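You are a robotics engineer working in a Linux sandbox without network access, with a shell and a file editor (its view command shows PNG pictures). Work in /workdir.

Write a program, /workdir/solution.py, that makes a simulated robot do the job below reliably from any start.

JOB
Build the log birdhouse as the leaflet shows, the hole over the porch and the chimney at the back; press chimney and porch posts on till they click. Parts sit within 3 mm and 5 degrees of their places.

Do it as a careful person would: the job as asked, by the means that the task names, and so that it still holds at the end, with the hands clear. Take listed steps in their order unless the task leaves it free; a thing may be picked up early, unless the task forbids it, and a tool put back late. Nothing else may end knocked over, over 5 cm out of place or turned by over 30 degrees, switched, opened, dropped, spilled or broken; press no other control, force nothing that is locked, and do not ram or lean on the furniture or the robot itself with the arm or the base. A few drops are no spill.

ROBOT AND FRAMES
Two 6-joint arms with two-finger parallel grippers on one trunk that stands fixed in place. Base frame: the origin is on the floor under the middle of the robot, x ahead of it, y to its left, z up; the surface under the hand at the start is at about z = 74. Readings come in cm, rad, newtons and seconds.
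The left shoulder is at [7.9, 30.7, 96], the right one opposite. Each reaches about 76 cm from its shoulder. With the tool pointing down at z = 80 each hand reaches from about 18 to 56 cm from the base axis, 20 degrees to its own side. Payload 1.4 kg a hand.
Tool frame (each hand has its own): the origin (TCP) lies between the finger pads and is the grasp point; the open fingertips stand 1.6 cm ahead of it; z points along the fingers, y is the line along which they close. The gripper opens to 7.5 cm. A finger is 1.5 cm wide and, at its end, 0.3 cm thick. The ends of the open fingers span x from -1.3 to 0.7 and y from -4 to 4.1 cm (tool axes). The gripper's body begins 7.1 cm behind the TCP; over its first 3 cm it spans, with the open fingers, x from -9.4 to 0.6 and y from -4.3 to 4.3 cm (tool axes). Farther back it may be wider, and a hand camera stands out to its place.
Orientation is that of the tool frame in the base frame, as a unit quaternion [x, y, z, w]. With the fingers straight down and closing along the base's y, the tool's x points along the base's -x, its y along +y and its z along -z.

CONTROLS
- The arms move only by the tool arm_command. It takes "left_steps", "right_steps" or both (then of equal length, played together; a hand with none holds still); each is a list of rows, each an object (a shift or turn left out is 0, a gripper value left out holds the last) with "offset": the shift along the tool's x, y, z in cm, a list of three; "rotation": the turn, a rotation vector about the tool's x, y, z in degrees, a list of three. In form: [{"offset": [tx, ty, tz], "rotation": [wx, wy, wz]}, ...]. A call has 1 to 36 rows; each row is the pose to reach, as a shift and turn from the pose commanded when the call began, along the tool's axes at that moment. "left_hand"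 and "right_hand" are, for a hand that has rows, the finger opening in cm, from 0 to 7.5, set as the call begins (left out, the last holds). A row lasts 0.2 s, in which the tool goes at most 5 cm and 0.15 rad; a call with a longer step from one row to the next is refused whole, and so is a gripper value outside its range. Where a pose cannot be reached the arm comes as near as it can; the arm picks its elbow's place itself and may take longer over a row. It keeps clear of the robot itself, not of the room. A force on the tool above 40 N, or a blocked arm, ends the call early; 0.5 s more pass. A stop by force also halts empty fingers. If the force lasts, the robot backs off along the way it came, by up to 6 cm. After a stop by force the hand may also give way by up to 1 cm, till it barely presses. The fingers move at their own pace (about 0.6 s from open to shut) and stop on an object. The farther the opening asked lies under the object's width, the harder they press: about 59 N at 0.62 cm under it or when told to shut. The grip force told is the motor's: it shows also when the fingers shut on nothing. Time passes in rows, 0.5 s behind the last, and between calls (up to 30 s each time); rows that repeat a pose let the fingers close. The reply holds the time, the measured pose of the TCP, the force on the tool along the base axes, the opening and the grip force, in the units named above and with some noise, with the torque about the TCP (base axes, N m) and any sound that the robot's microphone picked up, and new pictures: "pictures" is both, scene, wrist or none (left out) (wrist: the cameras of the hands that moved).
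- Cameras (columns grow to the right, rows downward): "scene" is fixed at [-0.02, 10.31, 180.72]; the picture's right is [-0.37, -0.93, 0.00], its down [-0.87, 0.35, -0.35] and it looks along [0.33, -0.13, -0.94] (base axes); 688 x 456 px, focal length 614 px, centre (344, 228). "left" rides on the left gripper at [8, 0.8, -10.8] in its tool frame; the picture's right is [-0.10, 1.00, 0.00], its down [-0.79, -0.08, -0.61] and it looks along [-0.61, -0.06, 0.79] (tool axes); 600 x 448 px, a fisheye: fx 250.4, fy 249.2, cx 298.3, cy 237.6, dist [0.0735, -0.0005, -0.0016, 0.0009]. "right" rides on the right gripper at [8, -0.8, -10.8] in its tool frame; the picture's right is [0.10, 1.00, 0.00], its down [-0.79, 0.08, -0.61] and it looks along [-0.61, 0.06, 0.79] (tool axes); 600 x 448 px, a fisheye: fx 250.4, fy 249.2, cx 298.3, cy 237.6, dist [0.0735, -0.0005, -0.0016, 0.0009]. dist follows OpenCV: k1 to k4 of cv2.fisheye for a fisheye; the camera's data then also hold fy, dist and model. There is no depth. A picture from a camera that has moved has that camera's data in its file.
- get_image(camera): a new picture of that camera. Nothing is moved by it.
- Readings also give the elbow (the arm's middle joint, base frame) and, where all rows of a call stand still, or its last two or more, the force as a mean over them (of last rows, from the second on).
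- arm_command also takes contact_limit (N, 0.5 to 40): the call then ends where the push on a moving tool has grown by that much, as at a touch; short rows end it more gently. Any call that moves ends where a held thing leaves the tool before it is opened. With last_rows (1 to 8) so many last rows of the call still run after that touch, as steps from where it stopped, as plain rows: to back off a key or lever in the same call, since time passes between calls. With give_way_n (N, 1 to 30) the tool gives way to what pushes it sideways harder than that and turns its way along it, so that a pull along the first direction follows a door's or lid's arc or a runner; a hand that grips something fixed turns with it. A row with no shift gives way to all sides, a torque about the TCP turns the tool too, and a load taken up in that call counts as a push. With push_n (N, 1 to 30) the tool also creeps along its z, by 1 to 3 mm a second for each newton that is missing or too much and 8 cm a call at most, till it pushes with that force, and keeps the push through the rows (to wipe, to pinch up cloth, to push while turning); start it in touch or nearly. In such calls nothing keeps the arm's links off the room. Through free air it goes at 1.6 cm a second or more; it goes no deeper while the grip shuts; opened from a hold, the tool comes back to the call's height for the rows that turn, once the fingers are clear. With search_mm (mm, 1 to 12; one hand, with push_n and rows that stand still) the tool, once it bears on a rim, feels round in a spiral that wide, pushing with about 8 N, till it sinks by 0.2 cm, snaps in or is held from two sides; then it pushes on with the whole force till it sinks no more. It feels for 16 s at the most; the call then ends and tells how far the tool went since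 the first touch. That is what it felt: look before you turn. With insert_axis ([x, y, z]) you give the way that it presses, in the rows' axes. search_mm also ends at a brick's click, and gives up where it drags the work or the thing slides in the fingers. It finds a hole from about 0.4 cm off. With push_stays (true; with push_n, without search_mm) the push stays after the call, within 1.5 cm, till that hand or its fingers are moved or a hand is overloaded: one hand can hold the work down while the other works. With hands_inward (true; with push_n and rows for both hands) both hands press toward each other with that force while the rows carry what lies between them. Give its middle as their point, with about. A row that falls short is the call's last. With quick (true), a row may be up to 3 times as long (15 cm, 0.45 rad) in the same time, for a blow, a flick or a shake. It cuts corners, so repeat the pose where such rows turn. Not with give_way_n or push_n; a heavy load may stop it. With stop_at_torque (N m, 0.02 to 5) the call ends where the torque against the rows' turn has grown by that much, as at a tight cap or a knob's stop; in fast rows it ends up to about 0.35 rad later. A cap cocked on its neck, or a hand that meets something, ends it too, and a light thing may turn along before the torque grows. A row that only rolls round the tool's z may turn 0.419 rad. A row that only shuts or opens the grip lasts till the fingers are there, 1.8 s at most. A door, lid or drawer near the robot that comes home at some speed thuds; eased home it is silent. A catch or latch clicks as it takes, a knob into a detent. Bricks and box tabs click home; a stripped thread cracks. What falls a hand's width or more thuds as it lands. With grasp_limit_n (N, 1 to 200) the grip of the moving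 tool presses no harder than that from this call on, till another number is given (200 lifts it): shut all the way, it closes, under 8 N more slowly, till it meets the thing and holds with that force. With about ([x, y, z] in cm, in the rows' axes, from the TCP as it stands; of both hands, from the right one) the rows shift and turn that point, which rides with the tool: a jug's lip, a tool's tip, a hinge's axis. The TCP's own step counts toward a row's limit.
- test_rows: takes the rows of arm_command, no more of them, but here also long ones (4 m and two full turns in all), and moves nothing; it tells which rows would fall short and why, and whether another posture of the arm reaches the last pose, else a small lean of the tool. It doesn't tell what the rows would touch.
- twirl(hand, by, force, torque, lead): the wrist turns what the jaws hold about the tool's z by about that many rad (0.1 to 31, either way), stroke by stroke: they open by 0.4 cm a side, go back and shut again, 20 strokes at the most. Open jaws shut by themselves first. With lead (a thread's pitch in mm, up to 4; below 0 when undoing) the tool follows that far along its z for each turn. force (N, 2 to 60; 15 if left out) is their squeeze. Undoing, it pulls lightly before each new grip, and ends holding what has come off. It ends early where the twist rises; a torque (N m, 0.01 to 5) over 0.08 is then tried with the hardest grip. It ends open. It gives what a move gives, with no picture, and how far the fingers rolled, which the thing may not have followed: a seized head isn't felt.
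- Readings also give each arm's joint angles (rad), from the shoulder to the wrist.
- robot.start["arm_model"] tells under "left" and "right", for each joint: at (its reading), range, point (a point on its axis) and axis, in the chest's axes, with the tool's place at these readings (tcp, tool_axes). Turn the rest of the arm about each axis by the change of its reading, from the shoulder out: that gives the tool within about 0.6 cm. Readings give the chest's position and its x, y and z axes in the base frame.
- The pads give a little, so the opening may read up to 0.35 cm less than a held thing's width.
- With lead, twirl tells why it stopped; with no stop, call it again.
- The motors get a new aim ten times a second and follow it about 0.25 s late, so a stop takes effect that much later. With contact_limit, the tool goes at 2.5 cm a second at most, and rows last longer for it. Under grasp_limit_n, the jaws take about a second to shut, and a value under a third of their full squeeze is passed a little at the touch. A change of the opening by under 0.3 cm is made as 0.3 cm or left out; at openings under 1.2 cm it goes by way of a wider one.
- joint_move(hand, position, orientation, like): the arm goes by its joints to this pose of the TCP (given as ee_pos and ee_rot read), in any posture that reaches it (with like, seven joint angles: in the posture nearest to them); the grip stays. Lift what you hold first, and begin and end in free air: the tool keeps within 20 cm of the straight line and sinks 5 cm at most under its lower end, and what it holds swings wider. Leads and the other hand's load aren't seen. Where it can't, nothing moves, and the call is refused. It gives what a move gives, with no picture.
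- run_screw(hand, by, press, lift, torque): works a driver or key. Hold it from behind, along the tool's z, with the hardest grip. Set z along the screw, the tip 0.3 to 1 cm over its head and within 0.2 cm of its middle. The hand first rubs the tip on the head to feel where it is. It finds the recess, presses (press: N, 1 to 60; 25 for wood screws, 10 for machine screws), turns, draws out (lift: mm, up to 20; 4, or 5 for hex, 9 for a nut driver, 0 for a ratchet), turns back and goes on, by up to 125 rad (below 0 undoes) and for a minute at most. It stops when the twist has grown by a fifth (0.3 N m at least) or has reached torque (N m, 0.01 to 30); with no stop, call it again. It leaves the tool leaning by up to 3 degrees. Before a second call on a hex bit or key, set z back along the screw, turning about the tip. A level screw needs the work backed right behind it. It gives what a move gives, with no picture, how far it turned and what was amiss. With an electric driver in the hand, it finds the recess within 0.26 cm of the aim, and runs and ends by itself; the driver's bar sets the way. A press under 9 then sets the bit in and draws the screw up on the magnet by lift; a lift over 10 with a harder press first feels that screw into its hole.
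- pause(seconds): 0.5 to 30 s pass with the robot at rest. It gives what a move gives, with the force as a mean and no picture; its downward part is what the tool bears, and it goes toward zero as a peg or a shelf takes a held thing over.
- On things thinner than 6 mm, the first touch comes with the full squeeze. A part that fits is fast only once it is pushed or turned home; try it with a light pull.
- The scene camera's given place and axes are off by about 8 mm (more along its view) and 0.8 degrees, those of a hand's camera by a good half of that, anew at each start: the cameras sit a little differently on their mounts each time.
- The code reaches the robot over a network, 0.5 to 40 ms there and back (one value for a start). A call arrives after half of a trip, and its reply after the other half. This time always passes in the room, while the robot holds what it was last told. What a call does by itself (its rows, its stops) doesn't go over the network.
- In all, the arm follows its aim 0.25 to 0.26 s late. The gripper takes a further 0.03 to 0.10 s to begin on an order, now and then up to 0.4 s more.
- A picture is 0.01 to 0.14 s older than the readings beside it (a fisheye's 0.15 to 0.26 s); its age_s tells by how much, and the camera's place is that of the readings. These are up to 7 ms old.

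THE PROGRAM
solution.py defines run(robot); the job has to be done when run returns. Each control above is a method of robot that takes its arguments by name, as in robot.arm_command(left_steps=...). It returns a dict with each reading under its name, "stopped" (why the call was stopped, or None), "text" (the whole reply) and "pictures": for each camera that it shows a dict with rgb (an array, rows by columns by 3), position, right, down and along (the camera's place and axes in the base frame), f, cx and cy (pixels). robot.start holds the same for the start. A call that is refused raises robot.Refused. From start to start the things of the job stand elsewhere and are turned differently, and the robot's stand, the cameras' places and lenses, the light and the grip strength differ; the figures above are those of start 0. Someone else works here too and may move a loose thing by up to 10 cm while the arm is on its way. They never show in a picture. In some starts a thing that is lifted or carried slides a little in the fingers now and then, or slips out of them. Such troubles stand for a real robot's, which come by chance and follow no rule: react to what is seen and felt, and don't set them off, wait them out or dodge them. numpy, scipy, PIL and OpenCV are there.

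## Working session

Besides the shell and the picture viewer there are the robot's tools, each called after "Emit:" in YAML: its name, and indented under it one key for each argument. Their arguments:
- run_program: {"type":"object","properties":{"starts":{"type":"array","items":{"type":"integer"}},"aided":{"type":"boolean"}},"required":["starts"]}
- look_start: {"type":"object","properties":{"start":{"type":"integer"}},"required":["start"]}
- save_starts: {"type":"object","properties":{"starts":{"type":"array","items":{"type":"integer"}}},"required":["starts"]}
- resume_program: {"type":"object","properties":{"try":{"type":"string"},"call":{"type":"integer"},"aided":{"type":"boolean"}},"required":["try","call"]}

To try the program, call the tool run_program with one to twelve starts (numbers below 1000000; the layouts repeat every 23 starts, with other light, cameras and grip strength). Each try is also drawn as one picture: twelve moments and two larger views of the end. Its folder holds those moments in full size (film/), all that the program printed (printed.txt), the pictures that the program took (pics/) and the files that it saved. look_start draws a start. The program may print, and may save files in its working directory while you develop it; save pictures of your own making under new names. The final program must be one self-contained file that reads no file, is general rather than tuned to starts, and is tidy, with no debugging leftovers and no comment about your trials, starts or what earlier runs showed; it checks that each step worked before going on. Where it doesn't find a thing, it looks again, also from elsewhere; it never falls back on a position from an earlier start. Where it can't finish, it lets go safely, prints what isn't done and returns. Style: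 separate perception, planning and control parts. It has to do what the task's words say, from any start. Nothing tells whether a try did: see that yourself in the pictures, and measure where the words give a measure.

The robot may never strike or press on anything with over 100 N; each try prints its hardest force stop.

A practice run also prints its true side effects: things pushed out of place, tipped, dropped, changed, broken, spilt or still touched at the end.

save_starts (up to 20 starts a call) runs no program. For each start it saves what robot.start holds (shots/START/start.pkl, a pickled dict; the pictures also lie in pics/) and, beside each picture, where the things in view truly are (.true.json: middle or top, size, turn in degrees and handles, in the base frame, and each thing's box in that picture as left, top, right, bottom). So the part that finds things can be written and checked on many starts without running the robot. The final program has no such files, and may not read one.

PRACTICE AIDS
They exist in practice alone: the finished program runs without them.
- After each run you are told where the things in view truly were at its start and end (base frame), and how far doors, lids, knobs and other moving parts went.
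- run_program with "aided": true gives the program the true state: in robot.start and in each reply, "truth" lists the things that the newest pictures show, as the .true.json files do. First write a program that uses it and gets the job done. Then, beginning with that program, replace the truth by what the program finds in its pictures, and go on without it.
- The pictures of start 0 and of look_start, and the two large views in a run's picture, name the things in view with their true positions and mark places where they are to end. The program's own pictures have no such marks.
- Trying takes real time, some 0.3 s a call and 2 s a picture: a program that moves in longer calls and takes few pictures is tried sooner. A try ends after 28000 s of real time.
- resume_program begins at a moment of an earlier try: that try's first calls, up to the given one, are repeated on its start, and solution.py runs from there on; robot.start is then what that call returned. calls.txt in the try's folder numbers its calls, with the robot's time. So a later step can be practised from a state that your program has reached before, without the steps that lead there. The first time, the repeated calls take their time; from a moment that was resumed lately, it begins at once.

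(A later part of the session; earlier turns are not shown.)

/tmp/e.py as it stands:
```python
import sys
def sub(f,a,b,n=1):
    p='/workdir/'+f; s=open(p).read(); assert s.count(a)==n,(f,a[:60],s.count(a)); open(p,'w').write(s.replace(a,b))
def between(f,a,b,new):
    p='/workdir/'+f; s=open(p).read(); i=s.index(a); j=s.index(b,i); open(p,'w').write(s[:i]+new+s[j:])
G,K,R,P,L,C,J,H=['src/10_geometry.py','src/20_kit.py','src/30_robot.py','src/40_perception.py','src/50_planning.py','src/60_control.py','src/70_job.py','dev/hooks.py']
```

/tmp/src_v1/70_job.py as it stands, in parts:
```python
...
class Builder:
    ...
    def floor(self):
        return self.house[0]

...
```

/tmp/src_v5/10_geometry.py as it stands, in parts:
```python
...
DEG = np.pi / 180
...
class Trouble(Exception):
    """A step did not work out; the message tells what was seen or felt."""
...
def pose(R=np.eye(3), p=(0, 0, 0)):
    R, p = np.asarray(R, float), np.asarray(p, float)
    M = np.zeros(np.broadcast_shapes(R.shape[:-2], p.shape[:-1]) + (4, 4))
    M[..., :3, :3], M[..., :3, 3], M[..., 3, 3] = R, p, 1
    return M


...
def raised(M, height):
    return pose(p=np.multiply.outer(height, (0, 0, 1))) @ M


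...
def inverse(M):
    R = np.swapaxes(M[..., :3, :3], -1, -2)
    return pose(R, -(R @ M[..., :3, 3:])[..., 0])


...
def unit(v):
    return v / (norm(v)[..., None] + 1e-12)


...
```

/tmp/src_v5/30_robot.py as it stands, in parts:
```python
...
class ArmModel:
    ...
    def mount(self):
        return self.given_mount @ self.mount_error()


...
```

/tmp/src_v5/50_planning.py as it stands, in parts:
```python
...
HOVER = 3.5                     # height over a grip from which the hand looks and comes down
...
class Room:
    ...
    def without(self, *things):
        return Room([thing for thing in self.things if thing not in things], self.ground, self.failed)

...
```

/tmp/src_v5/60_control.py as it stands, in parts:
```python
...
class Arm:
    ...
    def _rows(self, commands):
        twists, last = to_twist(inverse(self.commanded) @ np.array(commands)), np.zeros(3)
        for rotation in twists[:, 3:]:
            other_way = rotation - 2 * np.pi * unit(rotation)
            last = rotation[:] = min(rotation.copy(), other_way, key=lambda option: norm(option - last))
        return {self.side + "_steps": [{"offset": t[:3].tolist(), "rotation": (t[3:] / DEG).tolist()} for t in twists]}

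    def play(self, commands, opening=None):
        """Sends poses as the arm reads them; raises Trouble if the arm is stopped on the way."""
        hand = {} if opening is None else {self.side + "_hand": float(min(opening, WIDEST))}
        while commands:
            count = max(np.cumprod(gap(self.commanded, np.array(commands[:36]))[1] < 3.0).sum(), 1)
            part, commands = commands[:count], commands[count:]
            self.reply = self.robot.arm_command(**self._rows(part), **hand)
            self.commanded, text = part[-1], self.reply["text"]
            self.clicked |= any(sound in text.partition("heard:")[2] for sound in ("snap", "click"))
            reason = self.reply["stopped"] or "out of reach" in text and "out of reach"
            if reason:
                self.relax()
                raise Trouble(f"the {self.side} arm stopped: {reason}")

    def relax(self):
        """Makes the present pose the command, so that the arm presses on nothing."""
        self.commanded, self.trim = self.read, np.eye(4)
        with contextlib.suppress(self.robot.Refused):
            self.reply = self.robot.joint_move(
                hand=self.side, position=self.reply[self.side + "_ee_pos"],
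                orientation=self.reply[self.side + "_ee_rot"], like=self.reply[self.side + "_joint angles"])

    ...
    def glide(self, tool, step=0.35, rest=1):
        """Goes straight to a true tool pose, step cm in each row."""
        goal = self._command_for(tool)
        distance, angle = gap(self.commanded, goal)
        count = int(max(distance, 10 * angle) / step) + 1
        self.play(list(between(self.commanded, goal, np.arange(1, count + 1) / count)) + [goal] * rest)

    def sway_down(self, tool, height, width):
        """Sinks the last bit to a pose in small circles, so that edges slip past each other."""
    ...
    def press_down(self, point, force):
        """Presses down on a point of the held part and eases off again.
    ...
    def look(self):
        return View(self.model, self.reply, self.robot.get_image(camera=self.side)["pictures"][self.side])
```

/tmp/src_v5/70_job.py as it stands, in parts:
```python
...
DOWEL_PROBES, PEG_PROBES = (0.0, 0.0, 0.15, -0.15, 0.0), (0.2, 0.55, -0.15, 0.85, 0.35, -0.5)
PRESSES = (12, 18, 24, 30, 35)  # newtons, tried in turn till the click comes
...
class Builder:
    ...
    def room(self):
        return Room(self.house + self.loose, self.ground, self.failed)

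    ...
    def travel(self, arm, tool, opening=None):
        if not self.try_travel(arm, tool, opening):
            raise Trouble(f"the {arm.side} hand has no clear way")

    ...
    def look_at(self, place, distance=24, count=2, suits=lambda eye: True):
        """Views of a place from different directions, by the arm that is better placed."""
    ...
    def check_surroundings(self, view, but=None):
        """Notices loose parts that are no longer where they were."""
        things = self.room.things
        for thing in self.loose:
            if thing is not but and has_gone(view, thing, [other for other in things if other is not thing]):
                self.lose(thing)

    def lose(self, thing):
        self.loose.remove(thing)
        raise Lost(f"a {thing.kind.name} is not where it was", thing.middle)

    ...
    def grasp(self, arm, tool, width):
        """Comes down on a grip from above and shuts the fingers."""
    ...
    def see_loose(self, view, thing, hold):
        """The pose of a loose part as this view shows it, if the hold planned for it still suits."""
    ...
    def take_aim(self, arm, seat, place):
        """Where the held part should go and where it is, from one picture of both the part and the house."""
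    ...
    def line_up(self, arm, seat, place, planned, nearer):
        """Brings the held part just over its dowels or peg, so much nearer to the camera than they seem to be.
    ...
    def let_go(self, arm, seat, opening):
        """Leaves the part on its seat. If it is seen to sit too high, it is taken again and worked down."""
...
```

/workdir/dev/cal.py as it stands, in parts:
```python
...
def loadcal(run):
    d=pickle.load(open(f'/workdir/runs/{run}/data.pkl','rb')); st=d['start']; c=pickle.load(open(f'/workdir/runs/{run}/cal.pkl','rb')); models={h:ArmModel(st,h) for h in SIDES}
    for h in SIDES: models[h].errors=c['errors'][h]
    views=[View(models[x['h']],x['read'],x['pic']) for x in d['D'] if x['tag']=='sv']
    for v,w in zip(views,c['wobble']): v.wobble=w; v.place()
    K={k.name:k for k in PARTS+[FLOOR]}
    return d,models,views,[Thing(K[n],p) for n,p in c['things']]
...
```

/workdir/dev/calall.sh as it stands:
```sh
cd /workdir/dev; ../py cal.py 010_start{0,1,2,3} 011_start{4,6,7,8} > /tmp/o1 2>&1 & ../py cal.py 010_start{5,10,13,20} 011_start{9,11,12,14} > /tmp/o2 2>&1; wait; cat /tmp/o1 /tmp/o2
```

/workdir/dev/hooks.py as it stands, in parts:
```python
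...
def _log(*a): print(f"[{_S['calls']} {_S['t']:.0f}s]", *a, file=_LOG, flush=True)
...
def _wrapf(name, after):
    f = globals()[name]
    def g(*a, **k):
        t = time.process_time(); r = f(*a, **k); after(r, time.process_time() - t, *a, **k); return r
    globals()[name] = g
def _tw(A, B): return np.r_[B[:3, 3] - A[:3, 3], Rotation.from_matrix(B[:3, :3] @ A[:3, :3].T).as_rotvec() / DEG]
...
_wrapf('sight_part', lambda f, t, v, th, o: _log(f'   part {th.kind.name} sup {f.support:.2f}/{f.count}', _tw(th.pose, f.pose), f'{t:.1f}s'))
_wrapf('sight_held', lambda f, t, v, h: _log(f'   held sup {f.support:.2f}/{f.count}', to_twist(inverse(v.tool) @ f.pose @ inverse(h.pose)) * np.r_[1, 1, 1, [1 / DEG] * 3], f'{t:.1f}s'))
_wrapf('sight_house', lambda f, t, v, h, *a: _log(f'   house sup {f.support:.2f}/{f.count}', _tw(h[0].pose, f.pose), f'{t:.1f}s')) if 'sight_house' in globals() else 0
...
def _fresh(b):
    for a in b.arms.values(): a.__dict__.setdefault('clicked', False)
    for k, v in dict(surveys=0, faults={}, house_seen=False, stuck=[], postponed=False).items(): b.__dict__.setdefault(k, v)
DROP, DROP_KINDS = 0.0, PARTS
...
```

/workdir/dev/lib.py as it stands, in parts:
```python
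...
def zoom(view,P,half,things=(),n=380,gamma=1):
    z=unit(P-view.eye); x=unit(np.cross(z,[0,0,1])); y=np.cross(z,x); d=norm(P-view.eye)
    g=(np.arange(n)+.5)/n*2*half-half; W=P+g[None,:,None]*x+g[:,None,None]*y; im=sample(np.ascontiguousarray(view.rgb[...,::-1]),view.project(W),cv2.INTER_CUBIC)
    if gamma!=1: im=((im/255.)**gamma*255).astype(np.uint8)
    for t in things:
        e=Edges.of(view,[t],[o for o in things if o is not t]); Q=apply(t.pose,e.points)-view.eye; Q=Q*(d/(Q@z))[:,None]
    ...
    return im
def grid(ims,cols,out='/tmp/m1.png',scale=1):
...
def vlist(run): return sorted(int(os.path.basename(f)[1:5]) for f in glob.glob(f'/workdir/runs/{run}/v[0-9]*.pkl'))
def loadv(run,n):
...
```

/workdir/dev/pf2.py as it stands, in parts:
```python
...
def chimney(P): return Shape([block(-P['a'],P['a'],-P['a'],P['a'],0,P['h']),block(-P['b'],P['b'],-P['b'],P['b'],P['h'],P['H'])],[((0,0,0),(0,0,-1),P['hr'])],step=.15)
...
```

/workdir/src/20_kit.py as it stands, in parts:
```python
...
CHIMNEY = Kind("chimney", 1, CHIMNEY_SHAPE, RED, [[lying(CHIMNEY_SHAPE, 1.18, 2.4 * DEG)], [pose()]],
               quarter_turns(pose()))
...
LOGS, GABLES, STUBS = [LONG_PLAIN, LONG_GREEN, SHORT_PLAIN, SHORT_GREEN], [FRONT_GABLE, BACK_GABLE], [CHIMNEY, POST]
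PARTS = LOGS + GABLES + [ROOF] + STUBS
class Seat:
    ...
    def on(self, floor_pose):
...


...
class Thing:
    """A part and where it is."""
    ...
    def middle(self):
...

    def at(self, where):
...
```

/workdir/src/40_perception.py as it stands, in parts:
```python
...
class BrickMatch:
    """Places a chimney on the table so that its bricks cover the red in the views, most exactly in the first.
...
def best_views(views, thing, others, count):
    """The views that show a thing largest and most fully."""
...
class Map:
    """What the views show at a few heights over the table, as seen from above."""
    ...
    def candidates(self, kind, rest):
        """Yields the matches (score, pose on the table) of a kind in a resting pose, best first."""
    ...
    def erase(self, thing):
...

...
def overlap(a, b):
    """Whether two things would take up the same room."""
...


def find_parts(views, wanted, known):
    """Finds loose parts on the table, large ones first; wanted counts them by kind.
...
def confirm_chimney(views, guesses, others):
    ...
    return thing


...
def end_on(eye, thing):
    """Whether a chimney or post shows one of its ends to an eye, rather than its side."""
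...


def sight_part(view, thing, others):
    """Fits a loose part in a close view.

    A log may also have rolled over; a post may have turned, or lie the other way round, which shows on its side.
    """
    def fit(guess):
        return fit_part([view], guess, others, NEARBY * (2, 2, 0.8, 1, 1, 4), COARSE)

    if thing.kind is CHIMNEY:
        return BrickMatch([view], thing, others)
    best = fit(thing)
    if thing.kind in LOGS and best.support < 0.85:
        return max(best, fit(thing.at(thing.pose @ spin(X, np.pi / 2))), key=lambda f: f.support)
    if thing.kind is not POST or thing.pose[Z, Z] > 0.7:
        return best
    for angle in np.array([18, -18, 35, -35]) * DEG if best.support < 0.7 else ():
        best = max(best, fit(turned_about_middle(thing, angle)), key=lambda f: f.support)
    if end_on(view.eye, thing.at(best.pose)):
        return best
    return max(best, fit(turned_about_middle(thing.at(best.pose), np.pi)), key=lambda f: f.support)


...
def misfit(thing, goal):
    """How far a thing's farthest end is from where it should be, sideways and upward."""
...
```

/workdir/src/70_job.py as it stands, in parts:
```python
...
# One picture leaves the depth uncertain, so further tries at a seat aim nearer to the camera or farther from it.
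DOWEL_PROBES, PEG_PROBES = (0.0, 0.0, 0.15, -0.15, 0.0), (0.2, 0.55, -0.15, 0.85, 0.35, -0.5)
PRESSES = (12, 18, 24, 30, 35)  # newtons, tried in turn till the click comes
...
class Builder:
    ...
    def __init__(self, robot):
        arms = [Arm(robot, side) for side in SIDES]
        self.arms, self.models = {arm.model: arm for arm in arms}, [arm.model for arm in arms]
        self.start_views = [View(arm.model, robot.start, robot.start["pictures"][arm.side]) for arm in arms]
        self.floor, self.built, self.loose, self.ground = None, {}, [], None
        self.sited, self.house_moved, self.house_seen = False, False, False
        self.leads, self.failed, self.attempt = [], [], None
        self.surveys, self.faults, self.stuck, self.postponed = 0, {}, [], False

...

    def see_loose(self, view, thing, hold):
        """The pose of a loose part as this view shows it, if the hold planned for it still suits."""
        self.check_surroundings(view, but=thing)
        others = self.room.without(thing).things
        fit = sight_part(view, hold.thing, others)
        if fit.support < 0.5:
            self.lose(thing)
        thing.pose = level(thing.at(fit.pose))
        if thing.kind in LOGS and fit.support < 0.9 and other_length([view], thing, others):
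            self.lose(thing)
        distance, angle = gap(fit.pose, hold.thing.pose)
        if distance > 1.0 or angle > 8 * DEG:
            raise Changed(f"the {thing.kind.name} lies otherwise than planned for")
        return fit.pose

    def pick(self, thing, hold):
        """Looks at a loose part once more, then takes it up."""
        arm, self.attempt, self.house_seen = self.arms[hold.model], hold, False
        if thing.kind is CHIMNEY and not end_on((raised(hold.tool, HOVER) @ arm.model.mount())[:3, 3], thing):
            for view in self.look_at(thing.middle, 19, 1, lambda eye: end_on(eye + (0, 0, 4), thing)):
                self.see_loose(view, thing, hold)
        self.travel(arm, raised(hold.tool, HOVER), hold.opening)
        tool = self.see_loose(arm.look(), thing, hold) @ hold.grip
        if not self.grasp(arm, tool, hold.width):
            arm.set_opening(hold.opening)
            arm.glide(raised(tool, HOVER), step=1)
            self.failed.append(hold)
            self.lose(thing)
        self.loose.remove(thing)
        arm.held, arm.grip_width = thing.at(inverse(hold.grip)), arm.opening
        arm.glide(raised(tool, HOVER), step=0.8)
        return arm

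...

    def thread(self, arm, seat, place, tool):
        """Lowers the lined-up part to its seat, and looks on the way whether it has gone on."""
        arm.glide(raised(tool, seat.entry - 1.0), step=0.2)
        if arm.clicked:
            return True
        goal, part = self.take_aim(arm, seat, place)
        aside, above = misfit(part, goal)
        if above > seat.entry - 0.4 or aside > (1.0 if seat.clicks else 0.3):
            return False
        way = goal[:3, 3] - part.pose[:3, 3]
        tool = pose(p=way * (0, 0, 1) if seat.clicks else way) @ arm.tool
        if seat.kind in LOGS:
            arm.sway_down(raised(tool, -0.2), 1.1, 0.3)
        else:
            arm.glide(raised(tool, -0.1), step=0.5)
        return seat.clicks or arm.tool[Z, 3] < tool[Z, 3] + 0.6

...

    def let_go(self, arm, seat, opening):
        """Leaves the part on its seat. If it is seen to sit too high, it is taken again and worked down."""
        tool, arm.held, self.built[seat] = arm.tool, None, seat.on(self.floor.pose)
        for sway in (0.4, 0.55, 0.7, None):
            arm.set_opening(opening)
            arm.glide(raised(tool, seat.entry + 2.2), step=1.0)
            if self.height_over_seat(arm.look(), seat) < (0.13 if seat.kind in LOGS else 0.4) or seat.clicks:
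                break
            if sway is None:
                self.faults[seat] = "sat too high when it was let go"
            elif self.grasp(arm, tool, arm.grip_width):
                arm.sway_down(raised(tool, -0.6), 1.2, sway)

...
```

```bash
cd /workdir; cat > /tmp/t.py <<'E'
from lib import *
ims=[]
for run,pairs in [('026_start8',[(617,622),(622,617)]),('026_start7',[(79,82),(800,803)])]:
    vs=vlist(run)
    for pr in pairs:
        data=[loadv(run,n) for n in pr]; views=[d[0] for d in data]; loose=data[0][3]; house=data[0][2]
        ch=[t for t in loose if t.kind is CHIMNEY]
        print(run,pr,'known',[c.middle for c in ch])
        others=[t for t in loose+house if t.kind is not CHIMNEY]
        if ch: guess=ch[0]
        else:
            chart=Map(views,others); sc,where=next(chart.candidates(CHIMNEY,CHIMNEY.rests[0][0])); guess=Thing(CHIMNEY,where@CHIMNEY.rests[0][0]); print(' cand',sc,guess.middle)
        t=time.time(); f=BrickMatch(views,guess,others); th=guess.at(f.pose)
        print('  joint',round(f.support,2),th.middle,f.pose[:3,2],round(time.time()-t,2))
        for v in views:
            g=BrickMatch([v],guess,others); print('   single',round(g.support,2),guess.at(g.pose).middle,g.pose[:3,2], 'eye',v.eye-th.middle)
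            ims.append(zoom(v,th.middle,5,[th],260))
grid(ims,4)
E
./py /tmp/t.py
```

```text
026_start8 (617, 622) known [array([56.2 , 31.34, 75.18])]
  joint 0.88 [55.99 30.87 75.18] [-0.39 -0.92  0.04] 0.3
   single 0.85 [56.83 32.53 75.84] [0. 0. 1.] eye [ -4.79 -10.83  11.08]
   single 0.93 [56.19 31.1  75.18] [0.42 0.91 0.04] eye [-6.58  0.3  18.04]
026_start8 (622, 617) known [array([56.83, 32.53, 75.84])]
  joint 0.88 [55.99 30.67 75.18] [-0.42 -0.91  0.04] 0.27
   single 0.93 [56.21 31.11 75.18] [0.45 0.89 0.04] eye [-6.58  0.5  18.04]
   single 0.85 [56.63 32.61 75.85] [0. 0. 1.] eye [ -4.79 -10.62  11.08]
026_start7 (79, 82) known []
 cand 0.46099293 [58.4  40.8  75.18]
  joint 0.94 [51.72 35.95 75.84] [0. 0. 1.] 0.13
   single 0.0 [58.4  40.8  75.18] [0.   1.   0.04] eye [-7.79 -1.72 19.48]
   single 0.88 [51.72 35.95 75.84] [0. 0. 1.] eye [-19.05   0.78   9.2 ]
026_start7 (800, 803) known []
 cand 0.42584175 [58.4  40.8  75.18]
  joint 0.93 [51.64 36.11 75.84] [0. 0. 1.] 0.14
   single 0.0 [58.4  40.8  75.18] [0.   1.   0.04] eye [-6.48 -4.66 19.46]
   single 0.87 [51.64 36.11 75.84] [0. 0. 1.] eye [-17.78  -6.24   9.08]
```

View /tmp/m1.png

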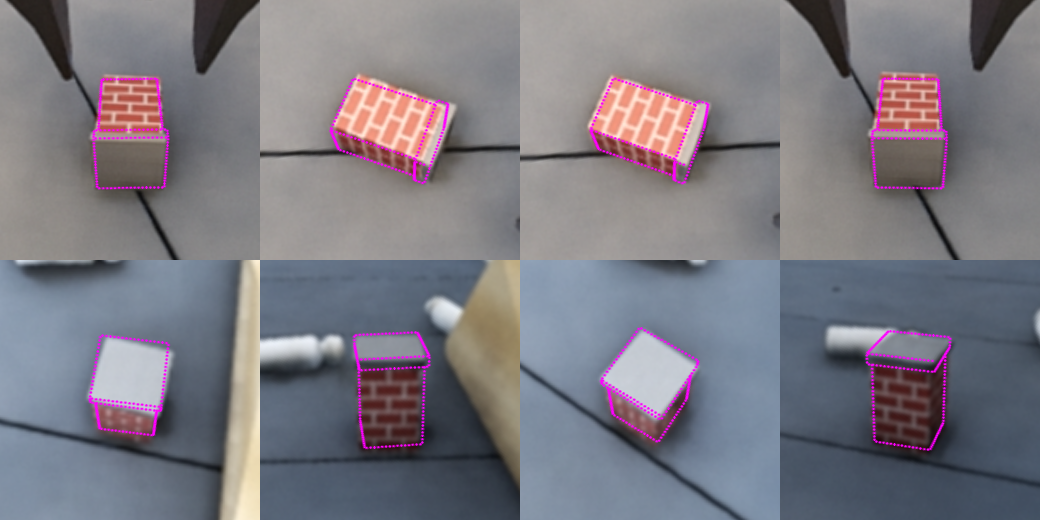

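```bash
cd /workdir; grep -l "search_mm" runs/*/log.txt runs/*/calls.txt dev/*.py 2>/dev/null | head; grep -l "push_n" runs/*/log.txt runs/*/calls.txt dev/*.py 2>/dev/null | head; time bash dev/calall.sh | cut -c1-220
```

```text
runs/019_start1/log.txt
runs/019_start4/log.txt
runs/019_start1/log.txt
runs/019_start4/log.txt
010_start0 [7 7] times [ 4.21 12.53 13.76]
   r(52,-40 0.82) gwah(26,26 0.92) pg(49,25 0.92) pp(21,36 0.86) pp(28,39 0.89) c(59,31 0.87) 20
   leads [] peg [0.38] hole [0.84, 0.09]
   resid [0.04 0.08] wobble 2.5
010_start1 [6 7] times [ 4.85 12.55 17.19]
   r(57,-26 0.84) gwah(41,31 0.90) pg(53,36 0.92) pp(34,42 0.85) pp(71,36 0.76) 19
   leads [] peg [0.39] hole [0.82, 0.07]
   resid [0.04 0.08] wobble 2.4
010_start2 [7 7] times [ 4.15 10.88 17.57]
   pg(43,26 0.90) gwah(38,20 0.90) pp(40,32 0.91) pp(30,37 0.84) c(56,27 0.92) r(51,-40 0.70) 20
   leads [] peg [0.53] hole [0.08, 0.89]
   MISSED short green log [ 32.9 -53.3  75. ]
   resid [0.04 0.11] wobble 2.4
010_start3 [4 7] times [ 5.5  13.09 19.41]
   gwah(31,20 0.89) pg(55,24 0.94) pp(40,39 0.82) pp(26,26 0.85) c(36,32 0.89) r(56,-45 0.79) 20
   leads [] peg [0.36] hole [0.95, 0.2]
   resid [0.03 0.1 ] wobble 4.5
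011_start4 [7 6] times [ 4.21 14.01 13.45]
   r(57,-21 0.84) gwah(41,36 0.88) pg(59,34 0.92) pp(45,52 0.89) pp(66,42 0.85) c(55,42 0.89) sgl(36,-23 0.75) 20
   leads [] peg [0.44] hole [0.8, 0.08]
   resid [0.03 0.07] wobble 1.8
011_start6 [6 7] times [ 4.67 15.09 20.53]
   gwah(46,41 0.94) pg(51,48 0.91) pp(59,54 0.84) pp(64,45 0.87) c(58,43 0.90) r(59,-19 0.80) 20
   leads [] peg [0.4] hole [0.85, 0.02]
   resid [0.05 0.12] wobble 2.3
011_start7 [7 7] times [ 4.11 13.6  21.99]
   r(56,-29 0.83) gwah(35,31 0.86) pp(59,40 0.87) pp(64,32 0.80) pg(52,31 0.80) c(51,36 0.70) 20
   leads [] peg [0.5] hole [0.63, 0.05]
   resid [0.03 0.07] wobble 2.4
011_start8 [5 7] times [ 4.96 22.29 28.72]
   r(66,-36 0.82) gwah(41,26 0.91) pp(29,26 0.81) c(56,31 0.88) spl(38,-17 0.74) pp(45,39 0.86) 19
   leads [('plain gable', 59.0, 26.0, 0.9)] peg [0.32] hole [0.86]
   resid [0.05 0.15] wobble 7.5
010_start5 [6 7] times [ 5.05 15.77 17.66]
   r(59,-33 0.80) gwah(44,26 0.93) pg(64,28 0.93) pp(34,33 0.89) pp(28,0 0.91) c(55,36 0.88) spl(37,-36 0.75) sgl(38,-32 0.73) 20
   leads [] peg [0.49] hole [0.86, 0.12]
   resid [0.03 0.08] wobble 2.2
010_start10 [7 7] times [ 4.68 19.29 20.35]
   r(54,-27 0.80) pg(52,34 0.94) gwah(35,32 0.92) pp(24,18 0.85) c(43,47 0.91) spl(31,-31 0.73) 19
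   leads [('porch post', 18.0, -46.0, 0.34), ('porch post', 21.0, -50.0, 0.35), ('porch post', 18.0, -42.0, 0.32)] peg [0.39] hole [0.14, 0.86]
   resid [0.04 0.09] wobble 2.4
010_start13 [7 7] times [ 4.33 13.04 28.42]
   gwah(40,26 0.94) pg(61,26 0.96) pp(57,41 0.85) c(50,29 0.91) pp(50,37 0.79) r(57,-38 0.78) 20
   leads [] peg [0.3] hole [0.88, 0.16]
   resid [0.05 0.12] wobble 2.9
010_start20 [7 7] times [ 4.29 17.94 22.73]
   r(59,-29 0.83) gwah(44,32 0.90) pg(65,34 0.92) pp(41,43 0.87) c(65,44 0.87) spl(39,-36 0.70) pp(56,49 0.79) 20
   leads [] peg [0.45] hole [0.9, 0.05]
   resid [0.03 0.08] wobble 2.4
011_start9 [7 7] times [ 4.29 15.57 20.44]
   gwah(33,36 0.94) pg(62,31 0.95) pp(50,42 0.87) pp(43,45 0.87) r(53,-34 0.72) c(70,36 0.73) 20
   leads [] peg [0.42] hole [0.76, 0.08]
   resid [0.04 0.09] wobble 2.2
011_start11 [7 6] times [ 4.28 13.64 21.81]
   gwah(40,30 0.93) pg(63,34 0.94) pp(50,35 0.91) pp(38,40 0.86) c(47,42 0.92) spl(38,-32 0.74) r(59,-34 0.72) 20
   leads [] peg [0.4] hole [0.91, 0.03]
   resid [0.04 0.13] wobble 3.0
011_start12 [6 7] times [ 9.56 13.7  17.63]
   gwah(34,31 0.92) pg(53,31 0.94) pp(67,40 0.83) pp(37,49 0.86) c(43,38 0.90) r(51,-25 0.79) 20
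   leads [] peg [0.51] hole [0.78, 0.09]
   resid [0.04 0.1 ] wobble 2.7
011_start14 [5 7] times [10.16 21.38 31.71]
   pg(58,31 0.95) gwah(41,36 0.86) pp(43,43 0.83) c(57,47 0.87) pp(62,38 0.78) lgl(31,19 0.73) spl(34,-36 0.71) lpl(53,19 0.73) r(51,-29 0.77) 20
   leads [] peg [0.36] hole [0.09, 0.86]
   resid [0.04 0.12] wobble 3.0
real	6m3.071s
user	11m3.140s
sys	0m1.096s
```

```bash
cd /workdir; cat src/30_robot.py | sed -n 1,189p
```

```text
# =============================================================================
# The robot: kinematics, its errors, and the hand's outline
# =============================================================================

SIDES = ("left", "right")
POINTING_DOWN = np.diag([-1.0, 1.0, -1.0])
WIDEST = 7.5


def aim(place, yaw=0.0, pitch=0.0, lean=0.0):
    """Tool pose, angles in degrees. The camera looks toward yaw; pitch lowers it."""
    return pose(turn(Z, yaw * DEG) @ turn(X, lean * DEG) @ turn(Y, -pitch * DEG) @ POINTING_DOWN, place)


def read_pose(reply, side):
    return pose(Rotation.from_quat(reply[side + "_ee_rot"]).as_matrix(), reply[side + "_ee_pos"])


class ArmModel:
    """Closed-form kinematics of one arm, and how its true pose differs from the readings.

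    Joints: swing, shoulder, elbow, wrist lean, side lean, roll. The errors are
    joint offsets, the camera's mount, the base's place and tilt, and the
    joints' sag per N m; calibration fills them in.
    """

    OFFSETS, MOUNT, BASE, TILT, SAG = slice(0, 6), slice(6, 12), slice(12, 15), slice(15, 17), slice(17, 21)
    EXPECTED = np.r_[np.zeros(15), 0.0, -0.7, 0.0, 0.04, 0.58, 0.65] * DEG
    SPREAD = np.r_[[2 * DEG] * 6, 0.25, 0.25, 0.5, [0.4 * DEG] * 3, [0.5] * 3, [0.8 * DEG] * 2,
                   np.array([0.1, 0.1, 0.5, 0.5]) * DEG]
    MASSES = np.array([1.0, 1.0, 0.6, 0.7])
    SOFTNESS = np.array([0.15] * 3 + [3.1] * 3) * DEG       # how far each motor gives way, per N m

    def __init__(self, start, side):
        data, joints = start["arm_model"][side], [0, 1, 3, 4, 5, 6]
        chest = np.array(start["chest position"], float)
        points, axes = np.array(data["point"])[joints] + chest, np.array(data["axis"])[joints]
        tool = pose(Rotation.from_matrix(np.array(data["tool_axes"]).T).as_matrix(), data["tcp"] + chest)
        wrist = points[4] + axes[4] * ((points[5] - points[4]) @ axes[4])
        self.side, self.outward = side, 1 if side == "left" else -1
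        self.base = np.r_[points[0, :2], points[1, 2]]
        self.links = np.r_[norm(points[1, :2] - points[0, :2]), norm(np.diff([*points[1:4], wrist], axis=0))]
        self.wrist = apply(inverse(tool), wrist)
        angles = self.solve(tool)[0]
        sense = np.sign((self.chain(angles)[2] * axes).sum(1))
        travel = np.array(data["range"])[joints] - np.array(data["at"])[joints, None]
        self.lowest, self.highest = np.sort(angles[:, None] + sense[:, None] * travel, axis=1).T
        self.errors = self.EXPECTED.copy()
        self.given_mount = inverse(read_pose(start, side)) @ camera_pose(start["pictures"][side])

    def solve(self, tools):
        """Joint angles of tool poses, and how many cm the arm could still stretch."""
        offset, upper, fore, last = self.links
        R = tools[..., :3, :3]
        wrist = tools[..., :3, 3] + R @ self.wrist - self.base
        swing = np.arctan2(wrist[..., 1], wrist[..., 0])
        local = turn(Z, -swing) @ R @ POINTING_DOWN
        side = np.arcsin(np.clip(-local[..., 1, 2], -1, 1))
        lean = np.arctan2(-local[..., 0, 2], local[..., 2, 2])
        roll = np.arctan2(local[..., 1, 0], local[..., 1, 1])
        out, up = norm(wrist[..., :2]) - offset - last * np.sin(lean), wrist[..., 2] + last * np.cos(lean)
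        span = np.hypot(out, up)
        bend = np.arccos(np.clip((span ** 2 - upper ** 2 - fore ** 2) / (2 * upper * fore), -1, 1))
        rise = np.arctan2(up, out) + np.arctan2(fore * np.sin(bend), upper + fore * np.cos(bend))
        return np.stack([swing, rise, bend, lean - rise + bend, side, roll], -1), upper + fore - span

    def chain(self, angles):
        """Tool poses, and a point on and the direction of each joint's axis."""
        swing, rise, bend, tip, side, roll = np.moveaxis(np.asarray(angles, float), -1, 0)
        plane, lean = turn(Z, swing), tip + rise - bend
        points = [self.base + 0 * plane[..., X]]
        for length, slope in zip(self.links, (0 * rise, rise, rise - bend, lean - np.pi / 2)):
            step = np.cos(slope)[..., None] * plane[..., X] + np.sin(slope)[..., None] * plane[..., Z]
            points.append(points[-1] + length * step)
        leaned = plane @ turn(Y, -lean)
        R = leaned @ turn(X, side) @ turn(Z, roll) @ POINTING_DOWN
        axes = [plane[..., Z], -plane[..., Y], plane[..., Y], -plane[..., Y], leaned[..., X], -R[..., Z]]
        return pose(R, points[-1] - R @ self.wrist), np.stack(points + points[-1:], -2), np.stack(axes, -2)

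    def link_balls(self, tools):
        """Centres and radii of balls that fill the forearm and the wrist, whose motor stands out to one side."""
        _, points, axes = self.chain(self.solve(tools)[0])
        elbow, knuckle, wrist, out = *np.moveaxis(points, -2, 0)[2:5], axes[..., 4, :]
        centres = [wrist + 4 * out, wrist + 6.3 * out, (wrist + knuckle) / 2 + 3 * out]
        centres += [knuckle + share * (elbow - knuckle) for share in np.linspace(0, 1, 6)]
        return np.stack(centres, -2), np.array([4.4, 4.6, 4.1] + [5.0] * 6)

    def _deflection(self, angles, errors):
        tools, points, axes = self.chain(angles)
        centres = np.stack([points[..., 1:3, :].mean(-2), points[..., 2:4, :].mean(-2), points[..., 4, :],
                            apply(tools, np.array([self.wrist[0], 0, -10.0]))], -2)
        levers = centres[..., None, :, :] - points[..., 1:5, None, :]
        torques = (np.cross(levers, (0, 0, -0.0981)) * axes[..., 1:5, None, :]).sum(-1)
        deflection = np.zeros_like(angles) + errors[self.OFFSETS]
        deflection[..., 1:5] += (torques * np.triu(np.tile(self.MASSES, (4, 1)))).sum(-1) * errors[self.SAG]
        return deflection

    def _stand(self, errors):
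        tilt = from_twist(np.r_[errors[self.BASE], errors[self.TILT], 0])
        return pose(p=self.base) @ tilt @ pose(p=-self.base)

    def true_pose(self, read, errors=None):
        errors = self.errors if errors is None else errors
        angles = self.solve(read)[0]
        return self._stand(errors) @ self.chain(angles + self._deflection(angles, errors))[0]

    def angles_for(self, tools):
        """Joint angles to command for true tool poses, and the room left to their limits in rad."""
        true, stretch = self.solve(inverse(self._stand(self.errors)) @ tools)
        angles = true - self._deflection(true - self.errors[self.OFFSETS], self.errors)
        room = np.minimum(angles - self.lowest, self.highest - angles).min(-1)
        return angles, np.minimum(room, (stretch - 0.3) / 8)

    def pressing(self, angles, point, direction, forces):
        """Joint angles to command so that the soft arm keeps its posture and presses on a point."""
        _, points, axes = self.chain(angles)
        torques = (np.cross(point - points, direction) * axes).sum(1) / 100
        return angles + np.outer(forces, torques * (self.SOFTNESS + np.r_[0, self.errors[self.SAG], 0]))

    def mount_error(self, errors=None):
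        return from_twist((self.errors if errors is None else errors)[self.MOUNT])

    def mount(self):
        return self.given_mount @ self.mount_error()


def camera_pose(picture):
    axes = np.array([picture["right"], picture["down"], picture["along"]]).T
    return pose(Rotation.from_matrix(axes).as_matrix(), picture["position"])


# Finger outlines as (x, distance outward from the pad, z) in the tool frame.
FINGER_BACK = np.array([(0.57, 0.24, 1.6), (0.585, 0.755, -1.31), (0.61, 2.27, -5.0), (0.62, 2.35, -7.1)])
FINGER_SLANT = np.array([(-0.37, 0.0, 1.6), (-2.32, 0.035, -0.6), (-6.38, 0.35, -5.0), (-8.3, 0.5, -7.1)])
FINGER_END = np.array([(0.57, 0.0, 1.41), (0.57, 0.24, 1.41)])
PALM = block(-9.4, 0.7, -4.4, 4.4, -10.1, -6.3)


def finger_section(z):
    """Near x, far x and thickness of a finger at a depth z."""
    def along(outline, column):
        return np.interp(-z, -outline[:, Z], outline[:, column])
    return along(FINGER_BACK, X), along(FINGER_SLANT, X), along(FINGER_BACK, Y)


def on_fingers(points, opening):
    """Points of one finger, put on both."""
    points = np.array(points, float) + (0, opening / 2, 0)
    return points, points * (1, -1, 1)


def hand_pieces(opening):
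    """Convex pieces of the hand as its own camera sees it."""
    pieces = [PALM, turned([(3.4, -18), (3.4, -10)], (-4.4, 0))]
    for depths in zip(FINGER_BACK[:-1, Z], FINGER_BACK[1:, Z]):
        sections = [(z, *finger_section(z)) for z in depths]
        corners = [(x, out, z) for z, near, far, thick in sections for x in (near, far) for out in (0, thick)]
        pieces += on_fingers(corners, opening)
    return pieces


def finger_edges(opening):
    """Sample points and directions of the finger edges that stand out against the room."""
    lines = [(*FINGER_BACK[0:2], 8), (*FINGER_BACK[1:3], 12), (*FINGER_SLANT[0:2], 6), (*FINGER_END, 2),
             (FINGER_SLANT[1], FINGER_SLANT[1:3].mean(0), 7)]
    points = np.vstack([a + np.outer((np.arange(n) + 0.7) / (n + 0.4), b - a) for a, b, n in lines])
    tangents = np.vstack([np.tile((b - a) / (2 * n), (n, 1)) for a, b, n in lines])
    return np.vstack(on_fingers(points, opening)), np.vstack(on_fingers(tangents, 0))


def hand_balls(opening, camera):
    """Balls (x, y, z, radius) that fill the hand; camera is its pose in the tool frame."""
    balls, z = [], 1.48
    while z > -6.5:
        near, far, thick = finger_section(z)
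        radius, step = thick / 2, max(0.4, 0.6 * thick)
        for x in np.linspace(near - radius, far + radius, int((near - far) / step) + 1):
            balls += [(*centre, radius) for centre in on_fingers((x, radius, z), opening)]
        z -= step
    balls += [(x, y, -7.6, 1.0) for x in np.linspace(-8.5, -0.3, 8) for y in np.linspace(-3.5, 3.5, 7)]
    balls += [(-9.1, y, -6.6, 0.5) for y in np.linspace(-4.1, 4.1, 9)]
    balls += [(x, y, -6.9, 0.5) for x in (-7.6, -2.5, 0.3) for y in (-4.1, 4.1)]
    balls += [(x, y, -9.6, 1.8) for x in np.linspace(-7.8, -1.0, 4) for y in (-2.7, 0, 2.7)]
    balls += [(-4.4, 0, z, radius) for z, radius in ((-12.5, 4.0), (-15, 4.2), (-17.5, 4.5))]
    balls += [(x, camera[Y, 3], -11.5, 1.1) for x in (1.5, 3, 4.5, 6)]
    balls += [(*apply(camera, np.array([0, 0, depth])), 1.9) for depth in (-0.8, -2.2)]
    return np.array(balls)
```

```bash
cd /workdir; grep -A3 -B2 "search_mm" runs/019_start1/log.txt | cut -c1-600 | head -30; cat dev/cal.py
```

```text
[627 880s]      settle 6 [ 0.05  0.11  0.17  0.19 -0.1  -0.01]
[628 881s]      glide miss [ 0.14  0.16  0.46  0.36 -0.24 -0.06] F [0.7, -0.4, 1.4]
[629 899s]    cmd right 8 {'push_n': 25, 'search_mm': 3, 'insert_axis': [0.8310183283647709, -0.054333577874223, 0.5535850433648001]} w 2.36 F [-0.9, -0.3, 8.6]  the right tool went since the first touch: [-0.29, -0.1, -0.07]
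[630 901s]      glide miss [-0.95 -0.58 -2.02 -2.74  4.01  0.83] F [0.6, 0.8, 0.5]
[631 901s]    look right [48.37 -2.87 96.33]
[631 901s]    held sup 0.85/41 [ 0.09  0.   -0.03 -0.02 -0.08  0.13] 0.1s
from lib import *
def calibrate(run,verbose=True):
    d=pickle.load(open(f'/workdir/runs/{run}/data.pkl','rb')); st=d['start']; t0=time.process_time()
    models={h:ArmModel(st,h) for h in SIDES}; info=[]
    for h,m in models.items():
        V=[View(m,st,st['pictures'][h])]+[View(m,x['read'],x['pic']) for x in d['D'] if x['h']==h and x['tag']=='fing']
        info.append(measure_mount(m,V))
    cal=Calibration(models.values(),info); floor=None; views=[]; sup=[]
    views=[View(models[x['h']],x['read'],x['pic']) for x in d['D'] if x['tag']=='sv']
    floor=cal.start_on_floor(views); sup=[sum(s[0].model is m for s in cal.sightings) for m in models.values()]
    t1=time.process_time()
    things,_=find_parts(views,Counter({k:k.count for k in LOGS}),[floor]); [register(v,[floor]+things) for v in views]; cal.refine(views,[floor]+[t for t in things if t.support>.6],(3,3,2)); t2=time.process_time()
    things,leads=find_parts(views,Counter({k:k.count for k in PARTS}),[floor]); cal.refine(views,[floor]+[t for t in things if t.kind in LOGS+GABLES],(3,2,2)); t3=time.process_time()
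    if verbose:
        print(run,np.array(sup),'times',np.diff([t0,t1,t2,t3]))
        print('  ',' '.join('%s(%.0f,%.0f %.2f)'%(''.join(w[0] for w in t.kind.name.split()),*t.middle[:2],t.support) for t in things if t.support<.75 or t.kind not in LOGS),len(things))
        print('   leads',[(t.kind.name,*t.middle[:2].round().tolist(),round(float(t.support),2)) for t in leads[:3]],'peg',[round(float(peg_evidence(views,t,[])),2) for t in things if t.kind is ROOF],'hole',[round(float(entrance_evidence(views,t,[o for o in things if o is not t])),2) for t in things if t.kind in GABLES])
        A=[];B=[];Yw=[]
        for t in st['truth']:
            c=np.array(t['centre']); o=min([floor]+things,key=lambda o:norm(o.middle[:2]-c[:2]))
            if norm(o.middle[:2]-c[:2])>2 or o.kind.name not in t['name']: print('   MISSED',t['name'],c); continue
            A.append(o.middle[:2]);B.append(c[:2])
        A=np.array(A);B=np.array(B); a=A-A.mean(0); b=B-B.mean(0); th=np.arctan2((a[:,0]*b[:,1]-a[:,1]*b[:,0]).sum(),(a*b).sum())
        print('   resid',(a@turn(Z,th)[:2,:2].T-b).std(0),'wobble',np.abs([v.wobble/WOBBLE for v in views]).max().round(1))
        0 and print('   ',*[np.r_[m.errors[12:15],np.degrees(m.errors[15:])] for m in models.values()])
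    pickle.dump(dict(errors={h:m.errors for h,m in models.items()},things=[(t.kind.name,t.pose) for t in [floor]+things],wobble=[v.wobble for v in views]),open(f'/workdir/runs/{run}/cal.pkl','wb'))
    return d,models,views,floor,things,cal
def loadcal(run):
    d=pickle.load(open(f'/workdir/runs/{run}/data.pkl','rb')); st=d['start']; c=pickle.load(open(f'/workdir/runs/{run}/cal.pkl','rb')); models={h:ArmModel(st,h) for h in SIDES}
    for h in SIDES: models[h].errors=c['errors'][h]
    views=[View(models[x['h']],x['read'],x['pic']) for x in d['D'] if x['tag']=='sv']
    for v,w in zip(views,c['wobble']): v.wobble=w; v.place()
    K={k.name:k for k in PARTS+[FLOOR]}
    return d,models,views,[Thing(K[n],p) for n,p in c['things']]
if __name__=='__main__':
    for r in sys.argv[1:]: calibrate(r)
def loadclose(run,models):
    out=pickle.load(open(f'/workdir/runs/{run}/close.pkl','rb'))
    for o in out:
        v=View.__new__(View); v.__dict__.update(o['state']); v.model=models[o['side']]; v._colours=None
        red,green,blue=np.moveaxis(v.rgb.astype(np.float32),2,0); v.tones=cv2.GaussianBlur(np.dstack([(red+green+blue)/3,red-blue,1.5*green-0.75*(red+blue)]),(0,0),0.6); o['view']=v
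    return out
```

```bash
cd /workdir; cat > /tmp/t.py <<'E'
from cal import *
d,models,views,things=loadcal('010_start1')
print([(t['name'],t['centre']) for t in d['start']['truth'] if 'chim' in t['name']])
chart=Map(views,things)
for t in things: chart.erase(t)
ims=[]
for sc,where in itertools.islice(chart.candidates(CHIMNEY,CHIMNEY.rests[0][0]),4):
    g=Thing(CHIMNEY,where@CHIMNEY.rests[0][0]); th=confirm_chimney(views,[g],things); print(round(sc,2),g.middle,th.middle,th.pose[:3,2],th.support)
    for v in best_views(views,g,things,3):
        b=BrickMatch([v],g,things); print('    ',b.support,g.at(b.pose).middle,b.patches[0].red.sum(),v.eye)
        ims.append(zoom(v,g.middle,7,[th],200))
grid(ims,6)
E
./py /tmp/t.py; grep -m3 -E "chimney" runs/023_start1/log.txt | cut -c1-250
```

```text
[]
0.65 [57.6  40.8  75.18] [57.01 41.07 75.18] [-0.88  0.47  0.04] 0.80470943
     0.79008996 [56.97 41.03 75.18] 180.48679 [ 39.52  43.13 108.27]
     0.8157526 [57.01 41.16 75.18] 279.7085 [ 38.32  26.68 105.01]
     0.81770515 [57.01 41.12 75.18] 214.09433 [ 34.25  42.2  106.67]
0.04 [ 58.   -38.4   75.18] [ 58.   -38.4   75.18] [1.   0.   0.04] 0.0
     0.0 [ 58.   -38.4   75.18] 0.0 [ 40.2  -43.07 108.59]
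     0.0 [ 58.   -38.4   75.18] 0.0 [ 34.2  -42.51 107.03]
     0.0 [ 58.   -38.4   75.18] 0.0 [ 38.39 -27.2  104.79]
0.04 [ 61.2  -38.4   75.18] [ 61.2  -38.4   75.18] [1.   0.   0.04] 0.0
     0.0 [ 61.2  -38.4   75.18] 0.0 [ 40.2  -43.07 108.59]
     0.0 [ 61.2  -38.4   75.18] 0.0 [ 34.2  -42.51 107.03]
     0.0 [ 61.2  -38.4   75.18] 0.0 [ 38.39 -27.2  104.79]
0.0 [63.6  24.4  75.18] [63.6  24.4  75.18] [-0.5   0.87  0.04] 0.0
     0.0 [63.6  24.4  75.18] 0.0 [ 39.16  28.54 104.14]
     0.0 [63.6  24.4  75.18] 0.0 [ 38.32  26.68 105.01]
     0.0 [63.6  24.4  75.18] 0.0 [ 35.29  15.08 104.22]
[601 892s]  pick chimney left [57.  41.2] pitch 33 w2.5/4.2 c0.2
[606 900s]    part chimney sup 0.64/148 [ 0.25 -0.39  0.01  0.07  0.09 -1.01] 0.1s
[619 925s]    part chimney sup 0.65/148 [-0.12  0.1  -0.01  0.23  0.14  1.09] 0.0s
```

View /tmp/m1.png

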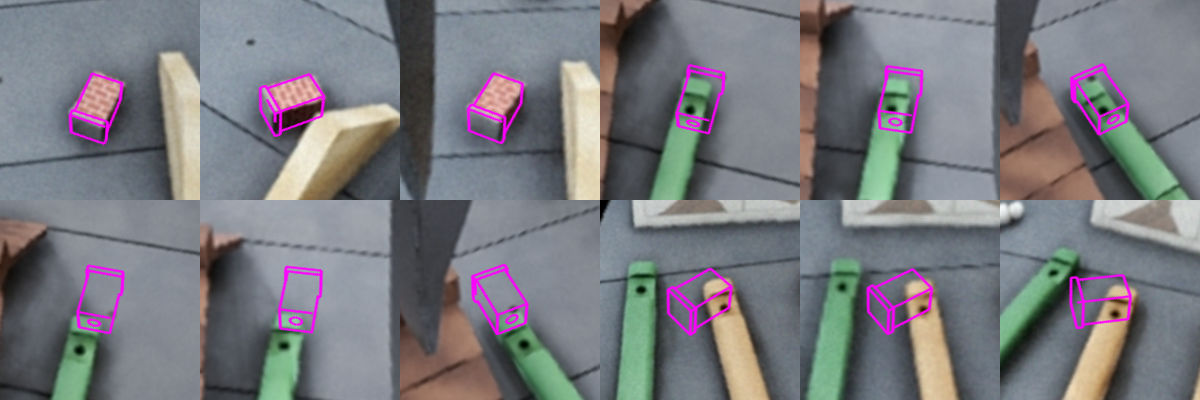

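```bash
cd /workdir; cat > /tmp/t.py <<'E'
from cal import *
import lib
d,models,views,things=loadcal('010_start1')
cc=lib.confirm_chimney
def c2(v,g,o):
    r=cc(v,g,o); print('  chim',g[0].middle,r.middle,r.support,[ (x.kind.name,x.middle) for x in o if overlap(r,x)]); return r
lib.confirm_chimney=c2
f,l=find_parts(views,Counter({k:k.count for k in PARTS}),[things[0]])
print([(t.kind.name,t.middle[:2].round(),round(float(t.support),2)) for t in f if t.kind not in LOGS],l)
E
./py /tmp/t.py
```

```text
[('roof', array([ 57., -26.]), 0.83), ('gable with a hole', array([41., 31.]), 0.91), ('plain gable', array([53., 36.]), 0.92), ('porch post', array([34., 42.]), 0.85), ('porch post', array([71., 36.]), 0.75)] []
```

```bash
cd /workdir; cat > /tmp/p.py <<'E'
from e import *
sub(J,"DOWEL_PROBES, PEG_PROBES = (0.0, 0.0, 0.15, -0.15, 0.0), (0.2, 0.55, -0.15, 0.85, 0.35, -0.5)",
"DOWEL_PROBES, PEG_PROBES = (0.0, 0.0, 0.15, -0.15, 0.0), (0.2, 0.5, 0.2, -0.1, 0.35, 0.75, 0.05, -0.4)")
sub(J,"self.surveys, self.faults, self.stuck, self.postponed = 0, {}, [], False",
"self.surveys, self.tries, self.faults, self.stuck, self.postponed = 0, Counter(), {}, [], False")
between(J,"    def see_loose(","        if fit.support < 0.5:\n            self.lose(thing)",'''    def see_loose(self, views, thing, hold):
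        """The pose of a loose part as the first view shows it, if the hold planned for it still suits."""
        view, others = views[0], self.room.without(thing).things
        self.check_surroundings(view, but=thing)
        fit = BrickMatch(views, hold.thing, others) if thing.kind is CHIMNEY else sight_part(view, hold.thing, others)
''')
between(J,"        if thing.kind is CHIMNEY and not end_on(","        if not self.grasp(arm, tool, hold.width):",'''        hover, extra = raised(hold.tool, HOVER), []
        if thing.kind is CHIMNEY:
            extra = self.look_at(thing.middle, 19, 1, lambda eye: complements(eye, (hover @ arm.model.mount())[:3, 3], thing))
        self.travel(arm, hover, hold.opening)
        tool = self.see_loose([arm.look()] + extra, thing, hold) @ hold.grip
''')
sub(P,'''def sight_part(view, thing, others):''','''def complements(eye, other, chimney):
    """Whether an eye sees a chimney from another side than the other one, and one of them sees an end of it."""
    apart = unit(eye - chimney.middle) @ unit(other - chimney.middle) < 0.8
    return apart and (end_on(other, chimney) or end_on(eye + (0, 0, 4), chimney))


def sight_part(view, thing, others):''')
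between(J,"    def thread(self","    def let_go(self",'''    def way_home(self, arm, seat, place):
        """The shift that would seat the held part; None unless it is seen to be on its dowels or peg."""
        goal, part = self.take_aim(arm, seat, place)
        aside, above = misfit(part, goal)
        upright = part.pose[:3, Z] @ goal[:3, Z] > np.cos(10 * DEG)
        if upright and above < seat.entry - 0.4 and aside < (1.0 if seat.clicks else 0.3):
            return goal[:3, 3] - part.pose[:3, 3]
        return None

    def thread(self, arm, seat, place, tool):
        """Lowers the lined-up part to its seat, and looks on the way whether it has gone on."""
        arm.glide(raised(tool, seat.entry - 1.0), step=0.2)
        if arm.clicked:
            return True
        way = self.way_home(arm, seat, place)
        if way is None:
            return False
        tool = pose(p=way * (0, 0, 1) if seat.clicks else way) @ arm.tool
        if seat.kind in LOGS:
            arm.sway_down(raised(tool, -0.2), 1.1, 0.3)
        else:
            arm.glide(raised(tool, -0.1), step=0.5)
        return self.press_home(arm, seat, place) if seat.clicks else arm.tool[Z, 3] < tool[Z, 3] + 0.6

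    def press_home(self, arm, seat, place):
        """Presses the part down harder and harder while it is seen to be on its peg; tells whether it clicked."""
        for force in PRESSES:
            if arm.clicked or force > PRESSES[0] and self.way_home(arm, seat, place) is None:
                break
            arm.press_down((arm.read @ arm.held.pose)[:3, 3], force)
        return arm.clicked

    def insert(self, arm, seat, hold):
        """Puts the held part on its seat, lets go and makes sure that it sits."""
        self.attempt, arm.clicked = hold, False
        bearer_pose = self.floor.pose @ seat.bearer.pose if seat.bearer else self.floor.pose
        place, tool = inverse(bearer_pose) @ hold.thing.pose, hold.tool
        probes = PEG_PROBES if seat.clicks else DOWEL_PROBES
        self.travel(arm, raised(tool, seat.entry + 2.2))
        for _ in range(5):
            tool = self.line_up(arm, seat, place, tool, probes[self.tries[seat] % len(probes)])
            self.tries[seat] += 1
            if self.thread(arm, seat, place, tool):
                return self.let_go(arm, seat, hold.opening)
            arm.glide(raised(tool, seat.entry + 1.6))
        raise Trouble(f"the {seat.kind.name} does not go on")

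''')
sub(C,'''    def play(self, commands, opening=None):''','''    def _heed(self, reply):
        self.reply = reply
        self.clicked |= any(sound in reply["text"].partition("heard:")[2] for sound in ("snap", "click"))

    def play(self, commands, opening=None):''')
sub(C,'''            self.reply = self.robot.arm_command(**self._rows(part), **hand)
            self.commanded, text = part[-1], self.reply["text"]
            self.clicked |= any(sound in text.partition("heard:")[2] for sound in ("snap", "click"))
            reason = self.reply["stopped"] or "out of reach" in text and "out of reach"
''','''            self._heed(self.robot.arm_command(**self._rows(part), **hand))
            self.commanded = part[-1]
            reason = self.reply["stopped"] or "out of reach" in self.reply["text"] and "out of reach"
''')
sub(C,'''            self.reply = self.robot.joint_move(
                hand=self.side, position=self.reply[self.side + "_ee_pos"],
                orientation=self.reply[self.side + "_ee_rot"], like=self.reply[self.side + "_joint angles"])''',
'''            self._heed(self.robot.joint_move(
                hand=self.side, position=self.reply[self.side + "_ee_pos"],
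                orientation=self.reply[self.side + "_ee_rot"], like=self.reply[self.side + "_joint angles"]))''')
sub(H,"dict(surveys=0, faults={}","dict(surveys=0, tries=Counter(), faults={}")
sub(H,"_wrapf('sight_held'","""_bm = BrickMatch.__init__
def _brick(self, views, th, o):
    _bm(self, views, th, o)
    if sys._getframe(1).f_code.co_name == 'see_loose': _log(f'   part chimney joint {len(views)} sup {self.support:.2f}', _tw(th.pose, self.pose))
BrickMatch.__init__ = _brick
_wrapf('sight_held'""")
E
python3 /tmp/p.py; grep -h "heard:" runs/026_*/log.txt | sed 's/.*heard:/heard:/' | cut -c1-60 | sort | uniq -c; ./build dev; grep -n "STEP 17" runs/026_start{7,8,13}/log.txt | head -20
```

```text
     21 heard: snap
      2 heard: snap | stops so far: 1
      1 heard: thud | stops so far: 1
2934 solution.py
runs/026_start7/log.txt:924:[737 1167s] STEP 17
runs/026_start7/log.txt:976:[805 1246s] STEP 17
runs/026_start7/log.txt:1045:[891 1344s] STEP 17
runs/026_start7/log.txt:1105:[971 1437s] STEP 17
runs/026_start7/log.txt:1152:[1034 1509s] STEP 17
runs/026_start7/log.txt:1221:[1120 1610s] STEP 17
runs/026_start7/log.txt:1290:[1208 1717s] STEP 17
runs/026_start7/log.txt:1337:[1273 1796s] STEP 17
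runs/026_start7/log.txt:1406:[1359 1897s] STEP 17
runs/026_start7/log.txt:1475:[1447 2005s] STEP 17
runs/026_start7/log.txt:1524:[1515 2086s] STEP 17
runs/026_start8/log.txt:781:[612 906s] STEP 17
runs/026_start8/log.txt:788:[619 919s] STEP 17
runs/026_start8/log.txt:796:[624 928s] STEP 17
runs/026_start8/log.txt:803:[629 938s] STEP 17
runs/026_start8/log.txt:811:[634 948s] STEP 17
runs/026_start8/log.txt:818:[639 958s] STEP 17
runs/026_start8/log.txt:826:[644 968s] STEP 17
runs/026_start8/log.txt:833:[649 978s] STEP 17
runs/026_start8/log.txt:841:[654 987s] STEP 17
```

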